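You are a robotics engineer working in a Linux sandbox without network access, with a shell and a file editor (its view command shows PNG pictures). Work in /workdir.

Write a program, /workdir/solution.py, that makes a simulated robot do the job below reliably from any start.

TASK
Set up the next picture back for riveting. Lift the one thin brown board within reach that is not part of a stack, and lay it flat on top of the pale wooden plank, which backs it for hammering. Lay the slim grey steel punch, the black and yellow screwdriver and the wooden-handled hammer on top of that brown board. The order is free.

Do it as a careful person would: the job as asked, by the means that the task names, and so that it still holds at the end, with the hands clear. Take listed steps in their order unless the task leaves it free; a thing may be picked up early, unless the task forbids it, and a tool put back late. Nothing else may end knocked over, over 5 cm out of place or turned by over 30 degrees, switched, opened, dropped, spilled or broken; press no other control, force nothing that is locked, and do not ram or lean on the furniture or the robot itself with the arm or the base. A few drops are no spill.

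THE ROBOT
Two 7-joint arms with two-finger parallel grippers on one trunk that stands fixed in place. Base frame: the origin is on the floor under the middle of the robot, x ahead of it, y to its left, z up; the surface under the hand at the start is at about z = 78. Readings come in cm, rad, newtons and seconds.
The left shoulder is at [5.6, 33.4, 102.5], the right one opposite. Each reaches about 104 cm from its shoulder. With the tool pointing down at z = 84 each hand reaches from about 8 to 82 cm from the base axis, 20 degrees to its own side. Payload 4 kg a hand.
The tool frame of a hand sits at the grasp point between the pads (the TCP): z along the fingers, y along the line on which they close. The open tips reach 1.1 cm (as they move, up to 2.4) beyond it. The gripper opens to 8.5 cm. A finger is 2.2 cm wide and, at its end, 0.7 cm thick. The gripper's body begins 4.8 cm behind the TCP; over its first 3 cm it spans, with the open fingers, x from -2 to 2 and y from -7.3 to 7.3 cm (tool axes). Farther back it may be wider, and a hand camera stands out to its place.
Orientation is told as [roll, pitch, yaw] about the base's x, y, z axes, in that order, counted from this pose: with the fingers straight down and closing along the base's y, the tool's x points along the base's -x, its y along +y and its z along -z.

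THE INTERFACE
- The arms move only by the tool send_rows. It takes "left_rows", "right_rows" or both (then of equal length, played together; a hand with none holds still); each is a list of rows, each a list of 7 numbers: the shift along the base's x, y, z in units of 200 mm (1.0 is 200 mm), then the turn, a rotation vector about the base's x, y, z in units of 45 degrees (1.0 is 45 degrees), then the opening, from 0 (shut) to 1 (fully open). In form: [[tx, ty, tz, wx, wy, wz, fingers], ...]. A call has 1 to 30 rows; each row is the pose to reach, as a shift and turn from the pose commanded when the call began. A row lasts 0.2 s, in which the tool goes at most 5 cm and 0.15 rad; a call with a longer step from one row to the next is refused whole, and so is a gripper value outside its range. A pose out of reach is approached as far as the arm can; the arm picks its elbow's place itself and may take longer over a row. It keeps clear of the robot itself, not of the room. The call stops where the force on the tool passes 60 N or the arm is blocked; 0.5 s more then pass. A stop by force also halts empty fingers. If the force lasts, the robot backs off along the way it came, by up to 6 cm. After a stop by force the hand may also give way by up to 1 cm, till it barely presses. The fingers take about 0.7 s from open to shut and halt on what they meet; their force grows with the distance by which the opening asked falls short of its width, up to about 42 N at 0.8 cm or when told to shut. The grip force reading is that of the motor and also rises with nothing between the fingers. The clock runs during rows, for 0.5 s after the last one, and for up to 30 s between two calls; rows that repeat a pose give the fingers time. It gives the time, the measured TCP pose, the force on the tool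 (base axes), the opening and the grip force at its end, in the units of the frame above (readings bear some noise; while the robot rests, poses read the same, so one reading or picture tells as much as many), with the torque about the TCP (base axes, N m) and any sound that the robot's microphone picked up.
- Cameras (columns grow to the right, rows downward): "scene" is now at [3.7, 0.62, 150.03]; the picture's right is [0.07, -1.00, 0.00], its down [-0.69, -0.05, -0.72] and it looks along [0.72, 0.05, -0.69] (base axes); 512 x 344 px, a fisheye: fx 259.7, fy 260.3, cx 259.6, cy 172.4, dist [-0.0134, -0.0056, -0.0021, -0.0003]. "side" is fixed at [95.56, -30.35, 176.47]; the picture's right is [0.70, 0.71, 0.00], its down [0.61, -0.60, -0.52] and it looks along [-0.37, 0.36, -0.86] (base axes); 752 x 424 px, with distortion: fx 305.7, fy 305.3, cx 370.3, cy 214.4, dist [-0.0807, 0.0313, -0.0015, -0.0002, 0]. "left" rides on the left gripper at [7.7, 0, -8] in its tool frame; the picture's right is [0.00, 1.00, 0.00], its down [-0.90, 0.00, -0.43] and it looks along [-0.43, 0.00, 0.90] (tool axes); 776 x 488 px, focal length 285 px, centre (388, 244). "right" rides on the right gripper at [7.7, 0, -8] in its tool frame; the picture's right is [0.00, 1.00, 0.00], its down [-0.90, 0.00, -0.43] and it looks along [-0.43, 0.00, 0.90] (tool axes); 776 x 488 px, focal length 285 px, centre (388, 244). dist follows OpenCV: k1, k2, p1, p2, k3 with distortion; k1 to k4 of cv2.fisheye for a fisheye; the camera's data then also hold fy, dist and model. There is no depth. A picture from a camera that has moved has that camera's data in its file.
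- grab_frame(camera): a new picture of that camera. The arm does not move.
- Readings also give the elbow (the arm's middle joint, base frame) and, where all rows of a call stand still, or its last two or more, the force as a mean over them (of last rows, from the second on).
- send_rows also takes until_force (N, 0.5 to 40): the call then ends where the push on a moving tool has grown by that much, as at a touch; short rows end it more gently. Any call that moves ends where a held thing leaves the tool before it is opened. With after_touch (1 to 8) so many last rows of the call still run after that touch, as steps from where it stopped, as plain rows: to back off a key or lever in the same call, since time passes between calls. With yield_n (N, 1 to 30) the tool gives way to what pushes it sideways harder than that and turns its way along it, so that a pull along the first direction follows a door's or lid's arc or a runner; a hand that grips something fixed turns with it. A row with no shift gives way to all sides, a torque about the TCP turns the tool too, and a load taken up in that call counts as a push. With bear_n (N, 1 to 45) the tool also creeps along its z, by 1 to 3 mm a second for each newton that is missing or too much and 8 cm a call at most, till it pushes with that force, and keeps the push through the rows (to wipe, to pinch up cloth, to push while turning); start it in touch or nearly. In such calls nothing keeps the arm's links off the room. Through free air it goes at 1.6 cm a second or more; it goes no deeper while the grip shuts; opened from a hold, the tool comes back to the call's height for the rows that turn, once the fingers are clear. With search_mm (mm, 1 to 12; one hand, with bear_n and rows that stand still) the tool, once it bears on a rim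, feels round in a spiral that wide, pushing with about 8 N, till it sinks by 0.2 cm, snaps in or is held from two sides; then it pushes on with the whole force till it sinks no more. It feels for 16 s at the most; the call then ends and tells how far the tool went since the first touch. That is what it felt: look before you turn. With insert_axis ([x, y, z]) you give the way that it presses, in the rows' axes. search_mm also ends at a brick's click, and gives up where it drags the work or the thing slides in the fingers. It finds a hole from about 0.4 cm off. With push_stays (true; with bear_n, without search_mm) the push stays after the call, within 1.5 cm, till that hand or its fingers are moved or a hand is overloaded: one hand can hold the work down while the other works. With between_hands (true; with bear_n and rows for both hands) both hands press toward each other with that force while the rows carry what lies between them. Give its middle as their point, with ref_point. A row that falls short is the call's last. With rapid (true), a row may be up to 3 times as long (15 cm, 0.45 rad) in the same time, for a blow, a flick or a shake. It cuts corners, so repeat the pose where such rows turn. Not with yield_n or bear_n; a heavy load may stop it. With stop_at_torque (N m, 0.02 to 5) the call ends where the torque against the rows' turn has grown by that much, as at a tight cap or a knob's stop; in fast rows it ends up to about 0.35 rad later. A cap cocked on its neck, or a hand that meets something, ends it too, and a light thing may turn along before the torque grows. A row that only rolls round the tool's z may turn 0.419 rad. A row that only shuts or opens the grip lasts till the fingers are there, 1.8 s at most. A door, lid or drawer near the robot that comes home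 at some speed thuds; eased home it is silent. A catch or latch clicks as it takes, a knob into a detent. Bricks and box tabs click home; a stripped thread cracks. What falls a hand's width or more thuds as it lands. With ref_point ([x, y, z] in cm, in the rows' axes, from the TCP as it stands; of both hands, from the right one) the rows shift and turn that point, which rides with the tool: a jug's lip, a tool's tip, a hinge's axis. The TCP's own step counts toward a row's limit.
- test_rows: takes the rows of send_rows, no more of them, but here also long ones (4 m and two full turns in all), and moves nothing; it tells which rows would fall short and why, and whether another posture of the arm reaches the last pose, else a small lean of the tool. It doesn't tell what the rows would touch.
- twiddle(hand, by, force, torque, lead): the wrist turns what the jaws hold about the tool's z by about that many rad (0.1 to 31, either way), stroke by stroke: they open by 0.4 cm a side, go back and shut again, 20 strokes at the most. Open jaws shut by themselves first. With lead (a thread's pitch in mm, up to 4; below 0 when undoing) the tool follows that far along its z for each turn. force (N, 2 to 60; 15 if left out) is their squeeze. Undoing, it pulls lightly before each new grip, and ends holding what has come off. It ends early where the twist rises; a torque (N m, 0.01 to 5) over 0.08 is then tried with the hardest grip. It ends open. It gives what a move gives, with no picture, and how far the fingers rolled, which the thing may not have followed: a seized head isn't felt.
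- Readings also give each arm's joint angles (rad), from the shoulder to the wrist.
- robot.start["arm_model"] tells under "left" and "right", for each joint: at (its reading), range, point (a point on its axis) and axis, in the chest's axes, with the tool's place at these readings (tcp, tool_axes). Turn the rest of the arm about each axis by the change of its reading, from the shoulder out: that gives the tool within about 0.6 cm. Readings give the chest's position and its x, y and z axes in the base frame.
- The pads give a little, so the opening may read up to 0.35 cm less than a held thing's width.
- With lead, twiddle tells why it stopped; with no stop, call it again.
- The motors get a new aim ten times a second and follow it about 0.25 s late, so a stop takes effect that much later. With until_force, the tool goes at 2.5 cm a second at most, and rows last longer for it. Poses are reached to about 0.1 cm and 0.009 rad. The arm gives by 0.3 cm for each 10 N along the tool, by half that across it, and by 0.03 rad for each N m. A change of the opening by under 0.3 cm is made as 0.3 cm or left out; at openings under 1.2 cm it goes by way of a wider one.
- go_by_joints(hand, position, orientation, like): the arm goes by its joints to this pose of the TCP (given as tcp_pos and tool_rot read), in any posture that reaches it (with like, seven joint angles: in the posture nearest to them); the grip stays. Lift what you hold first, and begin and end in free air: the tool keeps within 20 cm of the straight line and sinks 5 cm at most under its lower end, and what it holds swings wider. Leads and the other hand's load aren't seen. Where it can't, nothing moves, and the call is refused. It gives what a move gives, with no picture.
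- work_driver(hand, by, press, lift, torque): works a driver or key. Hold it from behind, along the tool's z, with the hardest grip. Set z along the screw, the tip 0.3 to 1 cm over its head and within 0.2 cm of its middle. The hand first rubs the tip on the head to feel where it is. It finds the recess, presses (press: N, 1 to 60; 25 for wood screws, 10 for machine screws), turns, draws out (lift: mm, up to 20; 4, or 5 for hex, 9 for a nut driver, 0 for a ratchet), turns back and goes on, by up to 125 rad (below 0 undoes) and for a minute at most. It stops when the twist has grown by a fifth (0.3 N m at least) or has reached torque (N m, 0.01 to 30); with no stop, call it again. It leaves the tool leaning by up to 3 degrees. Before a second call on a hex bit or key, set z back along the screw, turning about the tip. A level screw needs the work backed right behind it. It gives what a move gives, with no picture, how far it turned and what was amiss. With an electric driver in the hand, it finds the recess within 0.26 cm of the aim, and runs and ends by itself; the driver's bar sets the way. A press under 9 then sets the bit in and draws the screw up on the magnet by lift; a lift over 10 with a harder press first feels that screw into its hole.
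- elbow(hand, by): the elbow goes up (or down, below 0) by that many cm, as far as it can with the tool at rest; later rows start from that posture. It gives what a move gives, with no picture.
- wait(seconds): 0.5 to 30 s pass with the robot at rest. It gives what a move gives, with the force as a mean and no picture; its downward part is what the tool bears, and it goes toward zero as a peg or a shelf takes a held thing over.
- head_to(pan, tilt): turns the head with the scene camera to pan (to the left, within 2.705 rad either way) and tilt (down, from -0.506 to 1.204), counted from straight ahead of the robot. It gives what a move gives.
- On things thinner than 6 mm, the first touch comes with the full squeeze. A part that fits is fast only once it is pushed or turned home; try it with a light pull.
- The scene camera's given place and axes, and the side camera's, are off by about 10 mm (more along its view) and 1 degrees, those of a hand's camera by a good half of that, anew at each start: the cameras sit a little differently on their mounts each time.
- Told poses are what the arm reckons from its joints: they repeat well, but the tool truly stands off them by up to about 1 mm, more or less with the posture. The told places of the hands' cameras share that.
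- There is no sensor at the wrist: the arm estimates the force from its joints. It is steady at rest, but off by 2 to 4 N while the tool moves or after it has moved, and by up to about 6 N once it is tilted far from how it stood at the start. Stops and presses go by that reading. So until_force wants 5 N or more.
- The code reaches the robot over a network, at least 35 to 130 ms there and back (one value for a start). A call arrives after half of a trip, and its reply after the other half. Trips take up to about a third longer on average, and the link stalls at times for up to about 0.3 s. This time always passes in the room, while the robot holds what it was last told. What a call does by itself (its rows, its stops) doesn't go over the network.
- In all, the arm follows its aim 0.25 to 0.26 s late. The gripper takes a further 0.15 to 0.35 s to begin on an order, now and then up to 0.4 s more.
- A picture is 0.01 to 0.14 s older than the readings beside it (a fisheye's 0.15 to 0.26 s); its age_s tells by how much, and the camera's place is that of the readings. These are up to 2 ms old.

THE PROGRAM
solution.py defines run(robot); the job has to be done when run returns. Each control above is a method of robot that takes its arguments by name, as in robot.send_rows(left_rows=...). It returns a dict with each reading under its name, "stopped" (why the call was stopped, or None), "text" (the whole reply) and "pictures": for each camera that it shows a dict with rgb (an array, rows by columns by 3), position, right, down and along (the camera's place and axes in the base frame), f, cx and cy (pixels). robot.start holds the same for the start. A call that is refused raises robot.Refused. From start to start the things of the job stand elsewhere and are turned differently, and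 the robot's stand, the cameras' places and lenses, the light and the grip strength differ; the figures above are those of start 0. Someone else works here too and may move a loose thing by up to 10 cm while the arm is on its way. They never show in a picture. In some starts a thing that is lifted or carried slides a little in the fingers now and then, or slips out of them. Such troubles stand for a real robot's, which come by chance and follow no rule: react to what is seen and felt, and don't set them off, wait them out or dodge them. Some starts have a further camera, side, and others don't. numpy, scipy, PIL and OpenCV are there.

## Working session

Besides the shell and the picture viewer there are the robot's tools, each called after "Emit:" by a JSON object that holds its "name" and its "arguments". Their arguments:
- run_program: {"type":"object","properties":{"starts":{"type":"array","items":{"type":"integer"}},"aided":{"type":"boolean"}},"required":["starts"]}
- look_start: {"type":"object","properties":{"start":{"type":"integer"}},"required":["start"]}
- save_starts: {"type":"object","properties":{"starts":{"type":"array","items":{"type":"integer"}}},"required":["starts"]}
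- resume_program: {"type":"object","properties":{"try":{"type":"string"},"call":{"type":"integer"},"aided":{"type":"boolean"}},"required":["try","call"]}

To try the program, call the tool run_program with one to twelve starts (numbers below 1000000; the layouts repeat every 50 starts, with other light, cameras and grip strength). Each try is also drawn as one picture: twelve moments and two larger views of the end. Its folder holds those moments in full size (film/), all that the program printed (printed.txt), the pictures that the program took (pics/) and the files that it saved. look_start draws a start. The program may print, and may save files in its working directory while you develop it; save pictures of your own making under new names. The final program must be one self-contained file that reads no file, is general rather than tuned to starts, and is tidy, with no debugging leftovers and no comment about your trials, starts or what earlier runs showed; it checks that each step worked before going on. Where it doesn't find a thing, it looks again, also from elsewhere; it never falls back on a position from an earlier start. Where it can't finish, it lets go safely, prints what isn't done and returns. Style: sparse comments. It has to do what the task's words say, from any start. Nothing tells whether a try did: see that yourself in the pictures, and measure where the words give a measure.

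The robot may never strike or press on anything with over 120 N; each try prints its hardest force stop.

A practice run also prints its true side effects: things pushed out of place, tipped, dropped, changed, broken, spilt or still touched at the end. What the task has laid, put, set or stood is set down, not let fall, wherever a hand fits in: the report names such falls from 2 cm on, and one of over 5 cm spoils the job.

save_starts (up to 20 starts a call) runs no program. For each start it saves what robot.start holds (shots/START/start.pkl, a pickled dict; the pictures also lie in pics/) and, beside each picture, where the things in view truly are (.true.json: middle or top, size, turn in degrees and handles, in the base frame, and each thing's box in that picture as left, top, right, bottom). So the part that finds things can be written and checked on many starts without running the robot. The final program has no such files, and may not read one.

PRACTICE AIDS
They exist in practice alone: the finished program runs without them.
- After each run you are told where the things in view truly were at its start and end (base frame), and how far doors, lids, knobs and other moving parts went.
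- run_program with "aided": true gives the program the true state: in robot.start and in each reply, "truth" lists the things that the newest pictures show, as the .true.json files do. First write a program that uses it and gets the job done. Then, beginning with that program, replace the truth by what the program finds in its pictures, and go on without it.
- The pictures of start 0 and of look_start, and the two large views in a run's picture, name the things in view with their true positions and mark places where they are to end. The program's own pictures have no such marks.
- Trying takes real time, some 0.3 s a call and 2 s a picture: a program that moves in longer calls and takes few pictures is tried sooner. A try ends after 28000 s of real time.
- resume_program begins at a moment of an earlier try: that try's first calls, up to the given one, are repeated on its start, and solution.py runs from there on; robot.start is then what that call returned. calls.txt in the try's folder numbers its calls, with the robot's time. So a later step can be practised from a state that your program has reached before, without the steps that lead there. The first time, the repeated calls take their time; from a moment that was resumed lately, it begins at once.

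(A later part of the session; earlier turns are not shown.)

Emit:
{"name": "run_program", "arguments": {"starts": [40,41,42,43,44,45,46,47,48,49]}}

```text
start 40: the program ran to its end; ended at 2068 s after 1411 calls; force stops 0; side effects: none; picture: runs/022_start40/film.png
truly, at the start (base frame, cm): work board middle [72.0, 23.0, 87.4], turned -90.0 degrees; scrap plank middle [44.3, 28.4, 78.6], turned 63.0 degrees; nail punch middle [47.9, -19.1, 78.5], turned -75.0 degrees; screwdriver middle [59.2, -6.2, 78.9], turned 161.0 degrees; hammer middle [98.7, 0.9, 79.2], turned -39.0 degrees; hand cleaner tub middle [72.0, 23.0, 82.5], turned -90.0 degrees; picture hanger middle [71.3, 0.7, 78.1], turned -150.0 degrees; picture hanger ring middle [72.1, -0.7, 78.1], turned to -2.9 degrees (shut 0.0, open 100.0)
truly, at the end (base frame, cm): work board middle [44.5, 28.7, 79.3], turned -95.0 degrees; scrap plank middle [44.3, 28.4, 78.6], turned 63.0 degrees; nail punch middle [46.2, 28.6, 80.0], turned 85.0 degrees; screwdriver middle [50.2, 26.1, 80.4], turned -95.0 degrees; hammer middle [98.7, 0.9, 79.2], turned -39.0 degrees; lid middle [72.0, 23.0, 86.8], turned -90.0 degrees; hand cleaner tub middle [72.0, 23.0, 82.5], turned -90.0 degrees; paint brush middle [39.0, 80.0, 78.8], turned -82.0 degrees
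truly, parts that move: picture hanger ring turns from 0 (shut) to 100 (open) degrees: -2.9 at the start, -2.9 to 29.5 on the way, -2.9 at the end; picture hanger ring turns from 0 (shut) to 100 (open) degrees: 26.7 at the start, 26.7 to 26.7 on the way, 26.7 at the end; picture hanger ring turns from 0 (shut) to 100 (open) degrees: -6.9 at the start, -6.9 to -6.9 on the way, -6.9 at the end; picture hanger ring turns from 0 (shut) to 100 (open) degrees: 29.5 at the start, 29.5 to 29.5 on the way, 29.5 at the end; picture hanger ring turns from 0 (shut) to 100 (open) degrees: 5.9 at the start, 5.9 to 5.9 on the way, 5.9 at the end; picture hanger ring turns from 0 (shut) to 100 (open) degrees: -2.9 at the start, -2.9 to -2.9 on the way, -2.9 at the end; picture hanger ring turns from 0 (shut) to 100 (open) degrees: 26.6 at the start, 26.6 to 26.6 on the way, 26.6 at the end; picture hanger ring turns from 0 (shut) to 100 (open) degrees: 10.4 at the start, 10.4 to 10.4 on the way, 10.4 at the end
Trying again: found no way to move the hammer.
Trying again: found no way to move the hammer.
Trying again: found no way to move the hammer.
Trying again: the hammer is not plain to see where it seemed to be.
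Trying again: the hammer is not plain to see where it seemed to be.
Trying again: the hammer is not plain to see where it seemed to be.
Trying again: the hammer is not plain to see where it seemed to be.
Trying again: the hammer is not plain to see where it seemed to be.
Leaving it for now: the hammer could not be moved.
Trying again: the hammer is not plain to see where it seemed to be.
Trying again: the hammer is not plain to see where it seemed to be.
Trying again: the hammer is not plain to see where it seemed to be.
Trying again: the hammer is not plain to see where it seemed to be.
Trying again: the hammer is not plain to see where it seemed to be.
Trying again: the hammer is not plain to see where it seemed to be.
Trying again: the hammer is not plain to see where it seemed to be.
Trying again: found no way to move the hammer.
Leaving it for now: the hammer could not be moved.
Trying again: the hammer is not plain to see where it seemed to be.
Trying again: the hammer is not plain to see where it seemed to be.
Trying again: the hammer is not plain to see where it seemed to be.
Trying again: the hammer is not plain to see where it seemed to be.
Trying again: the hammer is not plain to see where it seemed to be.
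Trying again: the hammer is not plain to see where it seemed to be.
Trying again: the hammer is not plain to see where it seemed to be.
Trying again: the hammer is not plain to see where it seemed to be.
Leaving it for now: the hammer could not be moved.
Not done: hammer.

start 41: the program ran to its end; ended at 306 s after 183 calls; force stops 0; side effects: none; picture: runs/022_start41/film.png
truly, at the start (base frame, cm): work board middle [77.0, 18.0, 87.4], turned -90.0 degrees; scrap plank middle [46.6, 10.6, 78.6], turned 131.0 degrees; nail punch middle [62.4, -48.9, 78.5], turned -121.0 degrees; screwdriver middle [86.2, -28.0, 78.9], turned -177.0 degrees; hammer middle [95.1, -10.4, 79.2], turned -4.0 degrees; picture hanger middle [76.3, -4.3, 78.1], turned -150.0 degrees; picture hanger ring middle [77.1, -5.7, 78.1], turned to -2.9 degrees (shut 0.0, open 100.0); paint brush middle [44.0, 75.0, 78.8], turned -82.0 degrees; glue bottle middle [44.0, 91.0, 86.7], turned -80.0 degrees
truly, at the end (base frame, cm): work board middle [46.6, 10.5, 79.3], turned -50.0 degrees; scrap plank middle [46.6, 10.6, 78.6], turned 131.0 degrees; nail punch middle [47.8, 11.9, 80.0], turned 130.0 degrees; screwdriver middle [51.3, 14.1, 80.4], turned -51.0 degrees; hammer middle [42.8, 7.3, 80.7], turned 130.0 degrees; lid middle [77.0, 18.0, 86.8], turned -90.0 degrees; picture hanger middle [76.3, -4.3, 78.1], turned -150.0 degrees; hand cleaner tub middle [77.0, 18.0, 82.5], turned -90.0 degrees; picture hanger ring middle [77.1, -5.7, 78.1], turned to -2.9 degrees (shut 0.0, open 100.0); paint brush middle [44.0, 75.0, 78.8], turned -82.0 degrees
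truly, parts that move: picture hanger ring turns from 0 (shut) to 100 (open) degrees: -2.9 at the start, -2.9 to -2.9 on the way, -2.9 at the end; picture hanger ring turns from 0 (shut) to 100 (open) degrees: 26.7 at the start, 26.6 to 26.7 on the way, 26.6 at the end; picture hanger ring turns from 0 (shut) to 100 (open) degrees: 5.9 at the start, 5.9 to 5.9 on the way, 5.9 at the end; picture hanger ring turns from 0 (shut) to 100 (open) degrees: 29.5 at the start, 29.5 to 29.6 on the way, 29.6 at the end; picture hanger ring turns from 0 (shut) to 100 (open) degrees: -2.9 at the start, -2.9 to -2.9 on the way, -2.9 at the end; picture hanger ring turns from 0 (shut) to 100 (open) degrees: -6.9 at the start, -6.9 to -6.6 on the way, -6.6 at the end; picture hanger ring turns from 0 (shut) to 100 (open) degrees: 18.8 at the start, 18.8 to 18.8 on the way, 18.8 at the end; picture hanger ring turns from 0 (shut) to 100 (open) degrees: -13.7 at the start, -13.7 to -13.7 on the way, -13.7 at the end
The board and the three tools are in place.

start 42: the program ran to its end; ended at 137 s after 115 calls; force stops 0; side effects: none; picture: runs/022_start42/film.png
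truly, at the start (base frame, cm): work board middle [77.0, 23.0, 87.4], turned -90.0 degrees; scrap plank middle [62.3, 41.1, 78.6], turned 178.0 degrees; nail punch middle [43.3, -30.4, 78.5], turned 134.0 degrees; screwdriver middle [89.4, 4.1, 78.9], turned 90.0 degrees; hammer middle [65.2, -10.7, 79.2], turned 175.0 degrees; hand cleaner tub middle [77.0, 23.0, 82.5], turned -90.0 degrees; picture hanger middle [76.3, 0.7, 78.1], turned -150.0 degrees
truly, at the end (base frame, cm): work board middle [77.0, 23.0, 87.4], turned -90.0 degrees; scrap plank middle [62.3, 41.1, 78.6], turned 178.0 degrees; nail punch middle [43.3, -30.4, 78.5], turned 134.0 degrees; screwdriver middle [89.4, 4.1, 78.9], turned 90.0 degrees; hammer middle [65.2, -10.7, 79.2], turned 175.0 degrees; hand cleaner tub middle [77.0, 23.0, 82.5], turned -90.0 degrees; picture hanger middle [76.3, 0.7, 78.1], turned -150.0 degrees; tile shard middle [96.2, 21.7, 77.5], turned -90.0 degrees; paint brush middle [44.0, 80.0, 78.8], turned -82.0 degrees
truly, parts that move: picture hanger ring turns from 0 (shut) to 100 (open) degrees: -2.9 at the start, -2.9 to 26.7 on the way, -2.9 at the end; picture hanger ring turns from 0 (shut) to 100 (open) degrees: 26.7 at the start, 26.7 to 26.7 on the way, 26.7 at the end; picture hanger ring turns from 0 (shut) to 100 (open) degrees: 5.9 at the start, 5.9 to 5.9 on the way, 5.9 at the end; picture hanger ring turns from 0 (shut) to 100 (open) degrees: 29.5 at the start, 29.5 to 29.5 on the way, 29.5 at the end; picture hanger ring turns from 0 (shut) to 100 (open) degrees: -2.9 at the start, -2.9 to -2.9 on the way, -2.9 at the end
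Stopping: the board and the plank were not both found.
Not done: board, screwdriver, hammer, punch.

start 43: the program ran to its end; ended at 306 s after 196 calls; force stops 0; side effects: none; picture: runs/022_start43/film.png
truly, at the start (base frame, cm): work board middle [72.0, 23.0, 87.4], turned -90.0 degrees; scrap plank middle [44.8, 16.5, 78.6], turned -176.0 degrees; nail punch middle [48.1, -35.1, 78.5], turned 92.0 degrees; screwdriver middle [99.3, -10.6, 78.9], turned -17.0 degrees; hammer middle [97.8, -22.5, 79.2], turned 9.0 degrees; hand cleaner tub middle [72.0, 23.0, 82.5], turned -90.0 degrees; picture hanger middle [71.3, 0.7, 78.1], turned -150.0 degrees
truly, at the end (base frame, cm): work board middle [44.7, 16.5, 79.3], turned -86.0 degrees; scrap plank middle [44.8, 16.5, 78.6], turned -176.0 degrees; nail punch middle [46.6, 16.8, 80.0], turned 94.0 degrees; screwdriver middle [50.8, 17.1, 80.3], turned 94.0 degrees; hammer middle [39.9, 16.6, 80.7], turned 93.0 degrees; hand cleaner tub middle [72.0, 23.0, 82.5], turned -90.0 degrees; paint brush middle [39.0, 80.0, 78.8], turned -82.0 degrees
truly, parts that move: picture hanger ring turns from 0 (shut) to 100 (open) degrees: -2.9 at the start, -2.9 to -2.9 on the way, -2.9 at the end; picture hanger ring turns from 0 (shut) to 100 (open) degrees: 26.7 at the start, 26.7 to 26.7 on the way, 26.7 at the end; picture hanger ring turns from 0 (shut) to 100 (open) degrees: 29.5 at the start, 29.5 to 29.6 on the way, 29.6 at the end; picture hanger ring turns from 0 (shut) to 100 (open) degrees: 5.9 at the start, 5.9 to 5.9 on the way, 5.9 at the end; picture hanger ring turns from 0 (shut) to 100 (open) degrees: -6.9 at the start, -6.9 to -6.6 on the way, -6.6 at the end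; picture hanger ring turns from 0 (shut) to 100 (open) degrees: -2.9 at the start, -2.9 to -2.9 on the way, -2.9 at the end; picture hanger ring turns from 0 (shut) to 100 (open) degrees: 26.6 at the start, 26.6 to 26.6 on the way, 26.6 at the end; picture hanger ring turns from 0 (shut) to 100 (open) degrees: 18.8 at the start, 18.8 to 18.8 on the way, 18.8 at the end
Trying again: the screwdriver is no longer between the fingers.
The board and the three tools are in place.

start 44: the program ran to its end; ended at 365 s after 216 calls; force stops 0; side effects: none; picture: runs/022_start44/film.png
truly, at the start (base frame, cm): work board middle [72.0, 23.0, 87.4], turned -90.0 degrees; scrap plank middle [44.1, 34.0, 78.6], turned -149.0 degrees; nail punch middle [50.5, -33.8, 78.5], turned -78.0 degrees; screwdriver middle [102.1, -1.8, 78.9], turned 33.0 degrees; hammer middle [75.3, -19.8, 79.2], turned 169.0 degrees; hand cleaner tub middle [72.0, 23.0, 82.5], turned -90.0 degrees; ink pad middle [64.0, 59.0, 78.8], turned -90.0 degrees; tile shard middle [79.1, 50.3, 77.5], turned -90.0 degrees; picture hanger middle [71.3, 0.7, 78.1], turned -150.0 degrees; mortar lump middle [79.7, 57.4, 78.3], turned -90.0 degrees
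truly, at the end (base frame, cm): work board middle [44.0, 34.2, 79.3], turned -64.0 degrees; scrap plank middle [44.1, 34.0, 78.6], turned -149.0 degrees; nail punch middle [47.4, 31.4, 80.0], turned 116.0 degrees; screwdriver middle [49.4, 36.6, 80.3], turned 115.0 degrees; hammer middle [41.7, 28.3, 80.7], turned -64.0 degrees; lid middle [72.0, 23.0, 86.8], turned -90.0 degrees; hand cleaner tub middle [72.0, 23.0, 82.5], turned -90.0 degrees; paint brush middle [39.0, 80.0, 78.8], turned -82.0 degrees; ink pad middle [64.0, 59.0, 78.8], turned -90.0 degrees
truly, parts that move: picture hanger ring turns from 0 (shut) to 100 (open) degrees: -2.9 at the start, -2.9 to 26.6 on the way, 26.6 at the end; picture hanger ring turns from 0 (shut) to 100 (open) degrees: 26.7 at the start, 26.6 to 26.7 on the way, 26.6 at the end; picture hanger ring turns from 0 (shut) to 100 (open) degrees: 29.5 at the start, 29.5 to 29.6 on the way, 29.6 at the end; picture hanger ring turns from 0 (shut) to 100 (open) degrees: 5.9 at the start, 5.9 to 5.9 on the way, 5.9 at the end; picture hanger ring turns from 0 (shut) to 100 (open) degrees: -2.9 at the start, -2.9 to -2.9 on the way, -2.9 at the end; picture hanger ring turns from 0 (shut) to 100 (open) degrees: 26.6 at the start, 26.6 to 26.6 on the way, 26.6 at the end; picture hanger ring turns from 0 (shut) to 100 (open) degrees: 18.8 at the start, 18.8 to 18.8 on the way, 18.8 at the end; picture hanger ring turns from 0 (shut) to 100 (open) degrees: -6.9 at the start, -6.9 to -6.9 on the way, -6.9 at the end
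Trying again: the hand was stopped on its way.
The board and the three tools are in place.

start 45: the program ran to its end; ended at 365 s after 244 calls; force stops 0; side effects: none; picture: runs/022_start45/film.png
truly, at the start (base frame, cm): work board middle [72.0, 23.0, 87.4], turned -90.0 degrees; scrap plank middle [43.5, 37.2, 78.6], turned 1.0 degrees; nail punch middle [38.3, -9.7, 78.5], turned 126.0 degrees; screwdriver middle [88.2, -5.6, 78.9], turned 70.0 degrees; hammer middle [68.6, -16.8, 79.2], turned 92.0 degrees; picture hanger middle [71.3, 0.7, 78.1], turned -150.0 degrees; hand cleaner tub middle [72.0, 23.0, 82.5], turned -90.0 degrees
truly, at the end (base frame, cm): work board middle [43.5, 37.3, 79.3], turned -82.0 degrees; scrap plank middle [43.5, 37.2, 78.6], turned 1.0 degrees; nail punch middle [45.8, 33.4, 80.0], turned 98.0 degrees; screwdriver middle [49.3, 38.2, 80.3], turned 97.0 degrees; hammer middle [38.4, 36.5, 80.7], turned 98.0 degrees; lid middle [72.0, 23.0, 86.8], turned -90.0 degrees; paint brush middle [39.0, 80.0, 78.8], turned -82.0 degrees; hand cleaner tub middle [72.0, 23.0, 82.5], turned -90.0 degrees
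truly, parts that move: picture hanger ring turns from 0 (shut) to 100 (open) degrees: -2.9 at the start, -2.9 to 26.7 on the way, -2.9 at the end; picture hanger ring turns from 0 (shut) to 100 (open) degrees: 26.7 at the start, 26.7 to 26.7 on the way, 26.7 at the end; picture hanger ring turns from 0 (shut) to 100 (open) degrees: -2.9 at the start, -2.9 to -2.9 on the way, -2.9 at the end; picture hanger ring turns from 0 (shut) to 100 (open) degrees: -6.9 at the start, -6.9 to -6.9 on the way, -6.9 at the end; picture hanger ring turns from 0 (shut) to 100 (open) degrees: 29.5 at the start, 29.5 to 29.5 on the way, 29.5 at the end; picture hanger ring turns from 0 (shut) to 100 (open) degrees: 5.9 at the start, 5.9 to 5.9 on the way, 5.9 at the end; picture hanger ring turns from 0 (shut) to 100 (open) degrees: 26.6 at the start, 26.6 to 26.6 on the way, 26.6 at the end; picture hanger ring turns from 0 (shut) to 100 (open) degrees: 10.4 at the start, 10.4 to 10.4 on the way, 10.4 at the end
Trying again: the screwdriver is no longer between the fingers.
Trying again: the screwdriver did not come along.
Trying again: the hammer did not come along.
The board and the three tools are in place.

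start 46: the program ran to its end; ended at 307 s after 196 calls; force stops 0; side effects: none; picture: runs/022_start46/film.png
truly, at the start (base frame, cm): work board middle [72.0, 23.0, 87.4], turned -90.0 degrees; scrap plank middle [44.9, 21.7, 78.6], turned -60.0 degrees; nail punch middle [59.7, -28.2, 78.5], turned -136.0 degrees; screwdriver middle [94.2, -15.7, 78.9], turned 26.0 degrees; hammer middle [63.2, -11.7, 79.2], turned -180.0 degrees; hand cleaner tub middle [72.0, 23.0, 82.5], turned -90.0 degrees
truly, at the end (base frame, cm): work board middle [44.8, 22.0, 79.3], turned -60.0 degrees; scrap plank middle [44.9, 21.7, 78.6], turned -60.0 degrees; nail punch middle [46.6, 22.5, 80.0], turned -61.0 degrees; screwdriver middle [50.1, 25.0, 80.3], turned 121.0 degrees; hammer middle [40.5, 19.4, 80.7], turned 120.0 degrees; lid middle [72.0, 23.0, 86.8], turned -90.0 degrees; hand cleaner tub middle [72.0, 23.0, 82.5], turned -90.0 degrees; picture hanger middle [71.3, 0.7, 78.1], turned -150.0 degrees; paint brush middle [39.0, 80.0, 78.8], turned -82.0 degrees; picture hanger ring middle [72.1, -0.7, 78.1], turned to -2.9 degrees (shut 0.0, open 100.0)
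truly, parts that move: picture hanger ring turns from 0 (shut) to 100 (open) degrees: -2.9 at the start, -2.9 to -2.9 on the way, -2.9 at the end; picture hanger ring turns from 0 (shut) to 100 (open) degrees: 26.7 at the start, 26.7 to 26.7 on the way, 26.7 at the end; picture hanger ring turns from 0 (shut) to 100 (open) degrees: 5.9 at the start, 5.9 to 5.9 on the way, 5.9 at the end; picture hanger ring turns from 0 (shut) to 100 (open) degrees: 29.5 at the start, 29.5 to 29.5 on the way, 29.5 at the end; picture hanger ring turns from 0 (shut) to 100 (open) degrees: -6.9 at the start, -6.9 to -6.9 on the way, -6.9 at the end; picture hanger ring turns from 0 (shut) to 100 (open) degrees: -2.9 at the start, -2.9 to -2.9 on the way, -2.9 at the end; picture hanger ring turns from 0 (shut) to 100 (open) degrees: 26.6 at the start, 26.6 to 26.6 on the way, 26.6 at the end; picture hanger ring turns from 0 (shut) to 100 (open) degrees: 18.8 at the start, 18.8 to 18.8 on the way, 18.8 at the end
Trying again: the screwdriver is no longer between the fingers.
The board and the three tools are in place.

start 47: the program ran to its end; ended at 292 s after 182 calls; force stops 0; side effects: none; picture: runs/022_start47/film.png
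truly, at the start (base frame, cm): work board middle [72.0, 18.0, 87.4], turned -90.0 degrees; scrap plank middle [51.3, 26.4, 78.6], turned -95.0 degrees; nail punch middle [30.9, -21.8, 78.5], turned 72.0 degrees; screwdriver middle [63.0, -37.2, 78.9], turned -132.0 degrees; hammer middle [87.0, -5.1, 79.2], turned 69.0 degrees; hand cleaner tub middle [72.0, 18.0, 82.5], turned -90.0 degrees; ink pad middle [64.0, 54.0, 78.8], turned -90.0 degrees; picture hanger middle [71.3, -4.3, 78.1], turned -150.0 degrees
truly, at the end (base frame, cm): work board middle [50.8, 22.5, 79.3], turned -96.0 degrees; scrap plank middle [51.3, 26.4, 78.6], turned -95.0 degrees; nail punch middle [52.9, 26.4, 80.0], turned -97.0 degrees; screwdriver middle [57.2, 24.1, 80.3], turned 85.0 degrees; hammer middle [46.2, 27.1, 80.7], turned 84.0 degrees; lid middle [72.0, 18.0, 86.8], turned -90.0 degrees; hand cleaner tub middle [72.0, 18.0, 82.5], turned -90.0 degrees; paint brush middle [39.0, 75.0, 78.8], turned -82.0 degrees; picture hanger middle [71.3, -4.3, 78.1], turned -150.0 degrees; glue bottle middle [39.0, 91.0, 86.7], turned -80.0 degrees
truly, parts that move: picture hanger ring turns from 0 (shut) to 100 (open) degrees: -2.9 at the start, -2.9 to 29.5 on the way, -2.9 at the end; picture hanger ring turns from 0 (shut) to 100 (open) degrees: -2.9 at the start, -2.9 to -2.9 on the way, -2.9 at the end; picture hanger ring turns from 0 (shut) to 100 (open) degrees: 29.5 at the start, 29.5 to 29.5 on the way, 29.5 at the end; picture hanger ring turns from 0 (shut) to 100 (open) degrees: 26.7 at the start, 26.7 to 26.7 on the way, 26.7 at the end; picture hanger ring turns from 0 (shut) to 100 (open) degrees: 5.9 at the start, 5.9 to 5.9 on the way, 5.9 at the end;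 picture hanger ring turns from 0 (shut) to 100 (open) degrees: -6.9 at the start, -6.9 to -6.9 on the way, -6.9 at the end
The board and the three tools are in place.

start 48: the program ran to its end; ended at 306 s after 186 calls; force stops 0; side effects: rubble was pushed out of place; picture: runs/022_start48/film.png
truly, at the start (base frame, cm): work board middle [72.0, 23.0, 87.4], turned -90.0 degrees; scrap plank middle [46.7, 4.3, 78.6], turned 166.0 degrees; nail punch middle [41.7, -16.6, 78.5], turned -172.0 degrees; screwdriver middle [82.6, -22.4, 78.9], turned 6.0 degrees; hammer middle [78.4, -11.3, 79.2], turned 8.0 degrees; picture hanger ring middle [72.1, -0.7, 78.1], turned to -2.9 degrees (shut 0.0, open 100.0); picture hanger middle [71.3, 0.7, 78.1], turned -150.0 degrees; hand cleaner tub middle [72.0, 23.0, 82.5], turned -90.0 degrees; ink pad middle [64.0, 59.0, 78.8], turned -90.0 degrees
truly, at the end (base frame, cm): work board middle [76.7, 42.7, 83.8], turned -83.0 degrees; scrap plank middle [46.7, 4.3, 78.6], turned 166.0 degrees; nail punch middle [41.7, -16.6, 78.5], turned -172.0 degrees; screwdriver middle [82.6, -22.4, 78.9], turned 6.0 degrees; hammer middle [94.3, 16.7, 78.8], turned 9.0 degrees; lid middle [72.0, 23.0, 86.8], turned -90.0 degrees; hand cleaner tub middle [72.0, 23.0, 82.5], turned -90.0 degrees; ink pad middle [64.0, 59.0, 78.8], turned -90.0 degrees; tile shard middle [79.1, 50.3, 77.5], turned -90.0 degrees; mortar crumb middle [83.7, 30.9, 77.6], turned -90.0 degrees; picture hanger middle [71.3, 0.7, 78.1], turned -150.0 degrees; picture hanger ring middle [72.1, -0.7, 78.1], turned to -2.9 degrees (shut 0.0, open 100.0); paint brush middle [39.0, 80.0, 78.8], turned -82.0 degrees; mortar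 lump middle [93.8, 53.9, 79.1], turned -90.0 degrees; mortar lump middle [77.2, 70.1, 78.4], turned -132.0 degrees
truly, parts that move: picture hanger ring turns from 0 (shut) to 100 (open) degrees: -2.9 at the start, -2.9 to -2.9 on the way, -2.9 at the end; picture hanger ring turns from 0 (shut) to 100 (open) degrees: 26.7 at the start, 26.7 to 26.7 on the way, 26.7 at the end; picture hanger ring turns from 0 (shut) to 100 (open) degrees: 5.9 at the start, 5.9 to 5.9 on the way, 5.9 at the end; picture hanger ring turns from 0 (shut) to 100 (open) degrees: -2.9 at the start, -2.9 to -2.9 on the way, -2.9 at the end; picture hanger ring turns from 0 (shut) to 100 (open) degrees: -6.9 at the start, -6.9 to -6.9 on the way, -6.9 at the end; picture hanger ring turns from 0 (shut) to 100 (open) degrees: 29.5 at the start, 29.5 to 29.5 on the way, 29.5 at the end; picture hanger ring turns from 0 (shut) to 100 (open) degrees: 26.6 at the start, 26.6 to 26.6 on the way, 26.6 at the end
Trying again: the board is no longer where it was.
Stopping: found no way to lay the board.
Not done: board, screwdriver, hammer, punch.

start 49: the program ran to its end; ended at 329 s after 208 calls; force stops 0; side effects: none; picture: runs/022_start49/film.png
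truly, at the start (base frame, cm): work board middle [77.0, 23.0, 87.4], turned -90.0 degrees; scrap plank middle [49.7, 14.2, 78.6], turned 167.0 degrees; nail punch middle [49.6, -45.5, 78.5], turned -61.0 degrees; screwdriver middle [91.9, -10.0, 78.9], turned 120.0 degrees; hammer middle [73.8, -18.4, 79.2], turned 96.0 degrees; hand cleaner tub middle [77.0, 23.0, 82.5], turned -90.0 degrees
truly, at the end (base frame, cm): work board middle [49.8, 14.6, 79.3], turned -101.0 degrees; scrap plank middle [49.7, 14.2, 78.6], turned 167.0 degrees; nail punch middle [51.5, 14.3, 80.0], turned 79.0 degrees; screwdriver middle [55.5, 13.2, 80.4], turned -101.0 degrees; hammer middle [44.7, 15.1, 80.7], turned 80.0 degrees; hand cleaner tub middle [77.0, 23.0, 82.5], turned -90.0 degrees; picture hanger middle [76.3, 0.7, 78.1], turned -150.0 degrees; paint brush middle [44.0, 80.0, 78.8], turned -82.0 degrees
truly, parts that move: picture hanger ring turns from 0 (shut) to 100 (open) degrees: -2.9 at the start, -2.9 to 29.5 on the way, -2.9 at the end; picture hanger ring turns from 0 (shut) to 100 (open) degrees: -2.9 at the start, -2.9 to -2.9 on the way, -2.9 at the end; picture hanger ring turns from 0 (shut) to 100 (open) degrees: 26.7 at the start, 26.7 to 26.7 on the way, 26.7 at the end; picture hanger ring turns from 0 (shut) to 100 (open) degrees: 29.5 at the start, 29.5 to 29.5 on the way, 29.5 at the end; picture hanger ring turns from 0 (shut) to 100 (open) degrees: 5.9 at the start, 5.9 to 5.9 on the way, 5.9 at the end
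Trying again: the hammer did not come along.
The board and the three tools are in place.
```

View /workdir/runs/022_start48/film.png

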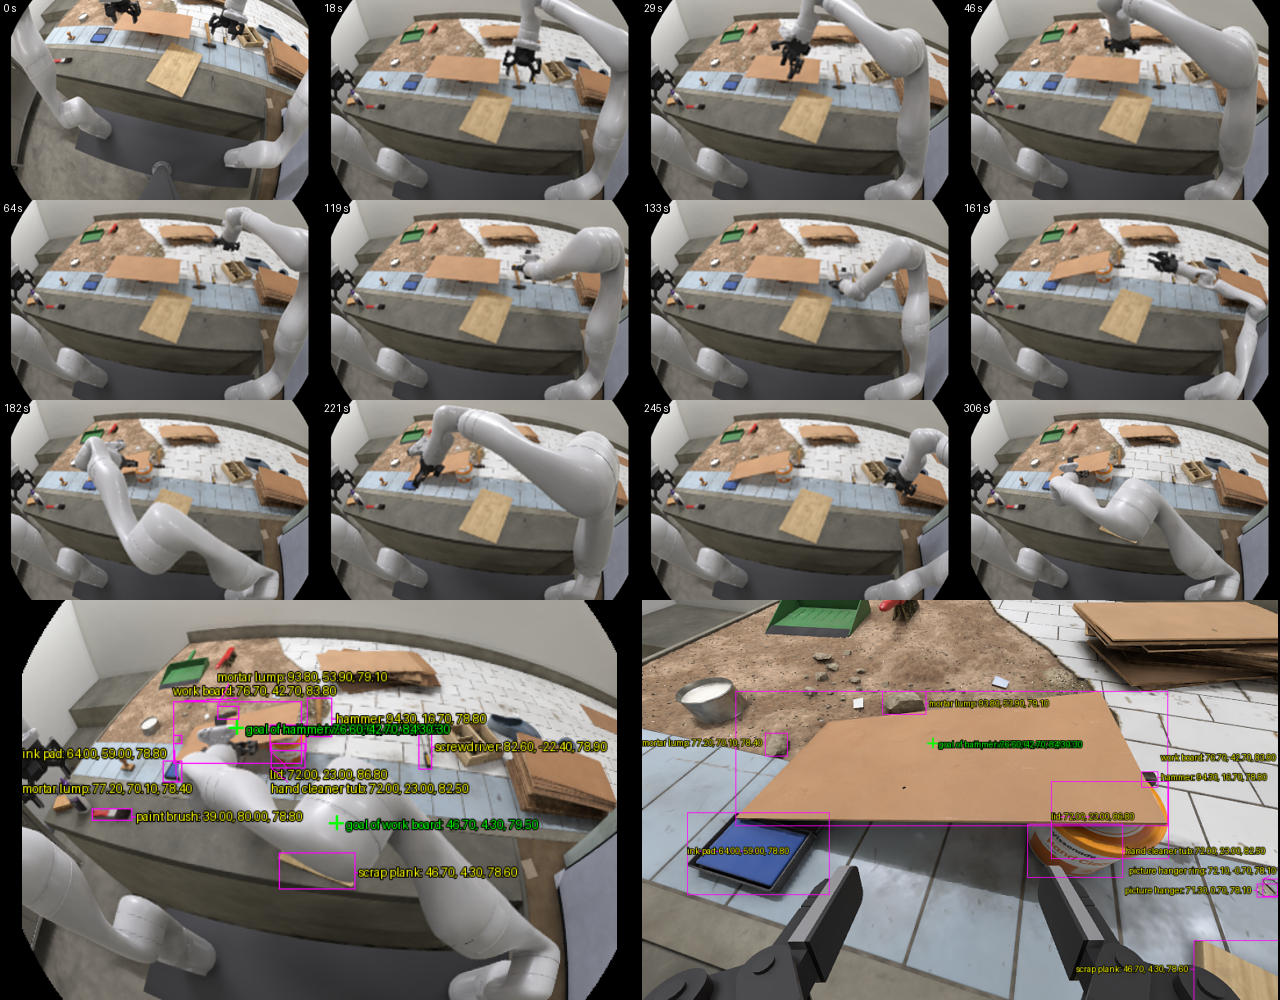

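```bash
cd /workdir/runs/022_start48 && ls . pics film | head -90 && cat calls.txt | cut -c1-170 | sed -n 50,125p
```

```text
.:
calls.txt
film
film.png
pics
printed.txt
solution.py

film:
00_0s.png
01_18s.png
02_29s.png
03_46s.png
04_64s.png
05_119s.png
06_133s.png
07_161s.png
08_182s.png
09_221s.png
10_245s.png
11_306s.png

pics:
000_left.json
000_left.png
000_right.json
000_right.png
000_scene.json
000_scene.png
000_side.json
000_side.png
010_right.json
010_right.png
013_right.json
013_right.png
019_right.json
019_right.png
023_right.json
023_right.png
026_right.json
026_right.png
030_right.json
030_right.png
036_right.json
036_right.png
039_right.json
039_right.png
045_right.json
045_right.png
049_right.json
049_right.png
052_right.json
052_right.png
056_right.json
056_right.png
062_right.json
062_right.png
065_right.json
065_right.png
069_right.json
069_right.png
072_right.json
072_right.png
076_right.json
076_right.png
079_right.json
079_right.png
083_right.json
083_right.png
086_right.json
086_right.png
093_right.json
093_right.png
118_scene.json
118_scene.png
121_scene.json
121_scene.png
130_right.json
130_right.png
133_right.json
133_right.png
139_right.json
139_right.png
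142_right.json
142_right.png
148_right.json
148_right.png
151_right.json
151_right.png
154_right.json
50 56.9 s send_rows
51 58.0 s wait
52 58.0 s grab_frame
53 59.2 s send_rows
54 60.2 s wait
55 60.3 s grab_frame
56 63.7 s send_rows
57 64.8 s wait
58 64.8 s grab_frame
59 66.5 s send_rows
60 67.6 s wait
61 67.7 s grab_frame
62 70.8 s send_rows
63 71.9 s wait
64 71.9 s grab_frame
65 72.9 s send_rows
66 74.0 s wait
67 74.0 s grab_frame
68 105.6 s send_rows
69 106.7 s wait
70 106.7 s grab_frame
71 107.9 s send_rows
72 109.0 s wait
73 109.1 s grab_frame
74 119.3 s send_rows
75 121.7 s go_by_joints
76 122.5 s send_rows
77 123.6 s send_rows
78 124.8 s wait
79 124.8 s grab_frame
80 125.6 s send_rows
81 128.3 s send_rows
82 131.8 s send_rows
83 132.7 s send_rows
84 134.7 s send_rows
85 135.8 s send_rows
86 137.0 s send_rows
87 140.8 s send_rows
88 145.9 s go_by_joints
89 146.7 s send_rows
90 149.0 s send_rows
91 151.3 s send_rows
92 152.9 s send_rows
93 154.1 s send_rows
94 155.6 s send_rows
95 160.9 s send_rows
96 165.7 s go_by_joints
97 166.4 s send_rows
98 167.5 s wait
99 167.6 s grab_frame
100 169.0 s send_rows
101 170.1 s wait
102 170.1 s grab_frame
103 171.3 s send_rows
104 173.3 s send_rows
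105 175.2 s send_rows
106 181.7 s send_rows
107 185.8 s go_by_joints
108 186.5 s send_rows
109 187.6 s wait
110 187.6 s grab_frame
111 189.4 s send_rows
112 190.4 s wait
113 190.5 s grab_frame
114 196.4 s send_rows
115 199.5 s go_by_joints
116 200.3 s send_rows
117 201.3 s wait
118 201.4 s grab_frame
119 202.6 s send_rows
120 203.6 s wait
121 203.7 s grab_frame
122 206.5 s send_rows
123 208.6 s go_by_joints
124 209.4 s send_rows
125 210.4 s wait
```

```bash
cd /workdir/dev && rm -rf /workdir/dev_bak_022 && cp -r /workdir/dev /workdir/dev_bak_022 2>/dev/null; du -sh /workdir/dev_bak_022; cat mk.py; grep -n "LOG" p*.py | cut -c1-220; ls
```

```text
14M	/workdir/dev_bak_022
import sys,re
parts='p0_head p1_arm p2_cam p3a_stereo p3b_slab p3c_tool p4_plan p5_move p6_job'.split()
src=''.join(open(f'/workdir/dev/{p}.py').read() for p in parts)
if 'final' in sys.argv:
    src=''.join(l for l in src.splitlines(True) if not l.lstrip().startswith('LOG('))
else:
    src+='''

import time as _time
np.set_printoptions(precision=2,suppress=True,linewidth=200)
_f=open('log.txt','w'); _t0=_time.process_time()
def LOG(*a):
    if a[0] is not None: print('%4.0f'%(_time.process_time()-_t0),*[round(float(x),2) if isinstance(x,float) else x for x in a],file=_f,flush=True)
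Thing.__repr__=lambda t:'%s(%.1f %.1f %.1f %d)'%(t.name,*t.at,round(t.yaw/DEG))
Pinch.__repr__=lambda t:'pinch(%.1f lean %d face %d)'%(t.offset,round(t.lean/DEG),round(t.facing/DEG))
_print=print
def print(*a,**k):
    _print(*a,**k)
    if not k: _print('>>>>',*a,file=_f,flush=True)
'''
open('/workdir/solution.py','w').write(src)
p1_arm.py:92:        LOG(vars(self).update(force=read("wrist_force"), torque=read("torque")))
p3b_slab.py:97:    LOG("slab", name, score, slab, support)
p5_move.py:26:        LOG("travel", arrived, round(margin(path), 1), round(wanted, 1), p, arm.p - p, arm.q - q, arm.stopped)
p5_move.py:36:    LOG("touch", arm.at[0], arm.force, arm.stopped)
p5_move.py:42:    LOG("holds", name, arm.gap, arm.force, arm.torque)
p5_move.py:54:    LOG("rise", rise)
p5_move.py:81:    LOG("down", arm.at[0][2] - p[2] - rise, arm.stopped)
p6_job.py:76:            LOG("mount", self.mount * [1, 1, 1, 57, 57, 57])
p6_job.py:134:        LOG("sightings", name, [(round(float(s), 2), t.at.round(1).tolist(), round(t.yaw / DEG)) for s, t in found[:1] + [m for m in found if np.linalg.norm(m[1].at - found[0][1].at) > 5][:2]])
p6_job.py:205:        LOG("plan", thing, (pinch, round(skew / DEG), width, spot))
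p6_job.py:210:        LOG("low", round(score, 2), round(_.apart(thing), 2))
p6_job.py:234:                LOG("at", self.arm.p, self.arm.gap, self.arm.stopped)
p6_job.py:258:        LOG("board costs", cost, self.plan_board()[0])
p6_job.py:270:        LOG("head", self.head_mount * [1, 1, 1, 57, 57, 57], seen.apart(board), support)
p6_job.py:290:        LOG("held", seen.at - guesses[2].at, (seen.yaw - laid.yaw) / DEG, support, _ / DEG)
p6_job.py:326:        LOG("laid", board.at - self.things["board"].at, (board.yaw - self.things["board"].yaw) / DEG, support, tilt / DEG)
p6_job.py:337:            LOG("laying", skew / DEG, laid, (laid.at - self.things["plank"].at))
p6_job.py:394:        LOG(__import__("traceback").format_exc())
a.png
b.png
cal.pkl
calall.py
closetest.py
common.py
cover.py
crops.py
crops2.py
crops3.py
crops4.py
cues.pkl
dbg.py
e1.py
e2.py
e3.py
e4.py
e5.py
e6.py
e7.py
ed.py
exp_lib.py
final_candidate.py
h24.py
hover.py
hts.py
kin0.py
ldata.py
learn.py
lg.sh
lint.py
lowtest.py
lshow.py
maprun.py
maptest.py
maptest2.py
mk.py
mkcues.py
mont.py
p0_head.py
p1_arm.py
p2_cam.py
p3a_stereo.py
p3b_slab.py
p3c_new.py
p3c_old.py
p3c_tool.py
p4_plan.py
p5_move.py
p6_job.py
pdata.py
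plantest.py
poses.pkl
poses.py
pshow.py
punchprof.py
punchtest.py
punchvis.py
scene_0.png
scene_12.png
scene_24.png
scene_36.png
seeall.py
seetest.py
shapes.py
slabtest.py
slabvis.py
sm.sh
stest.py
stest2.py
stub.py
table.py
tooltest.py
v24.py
votes.py
votes2.py
```

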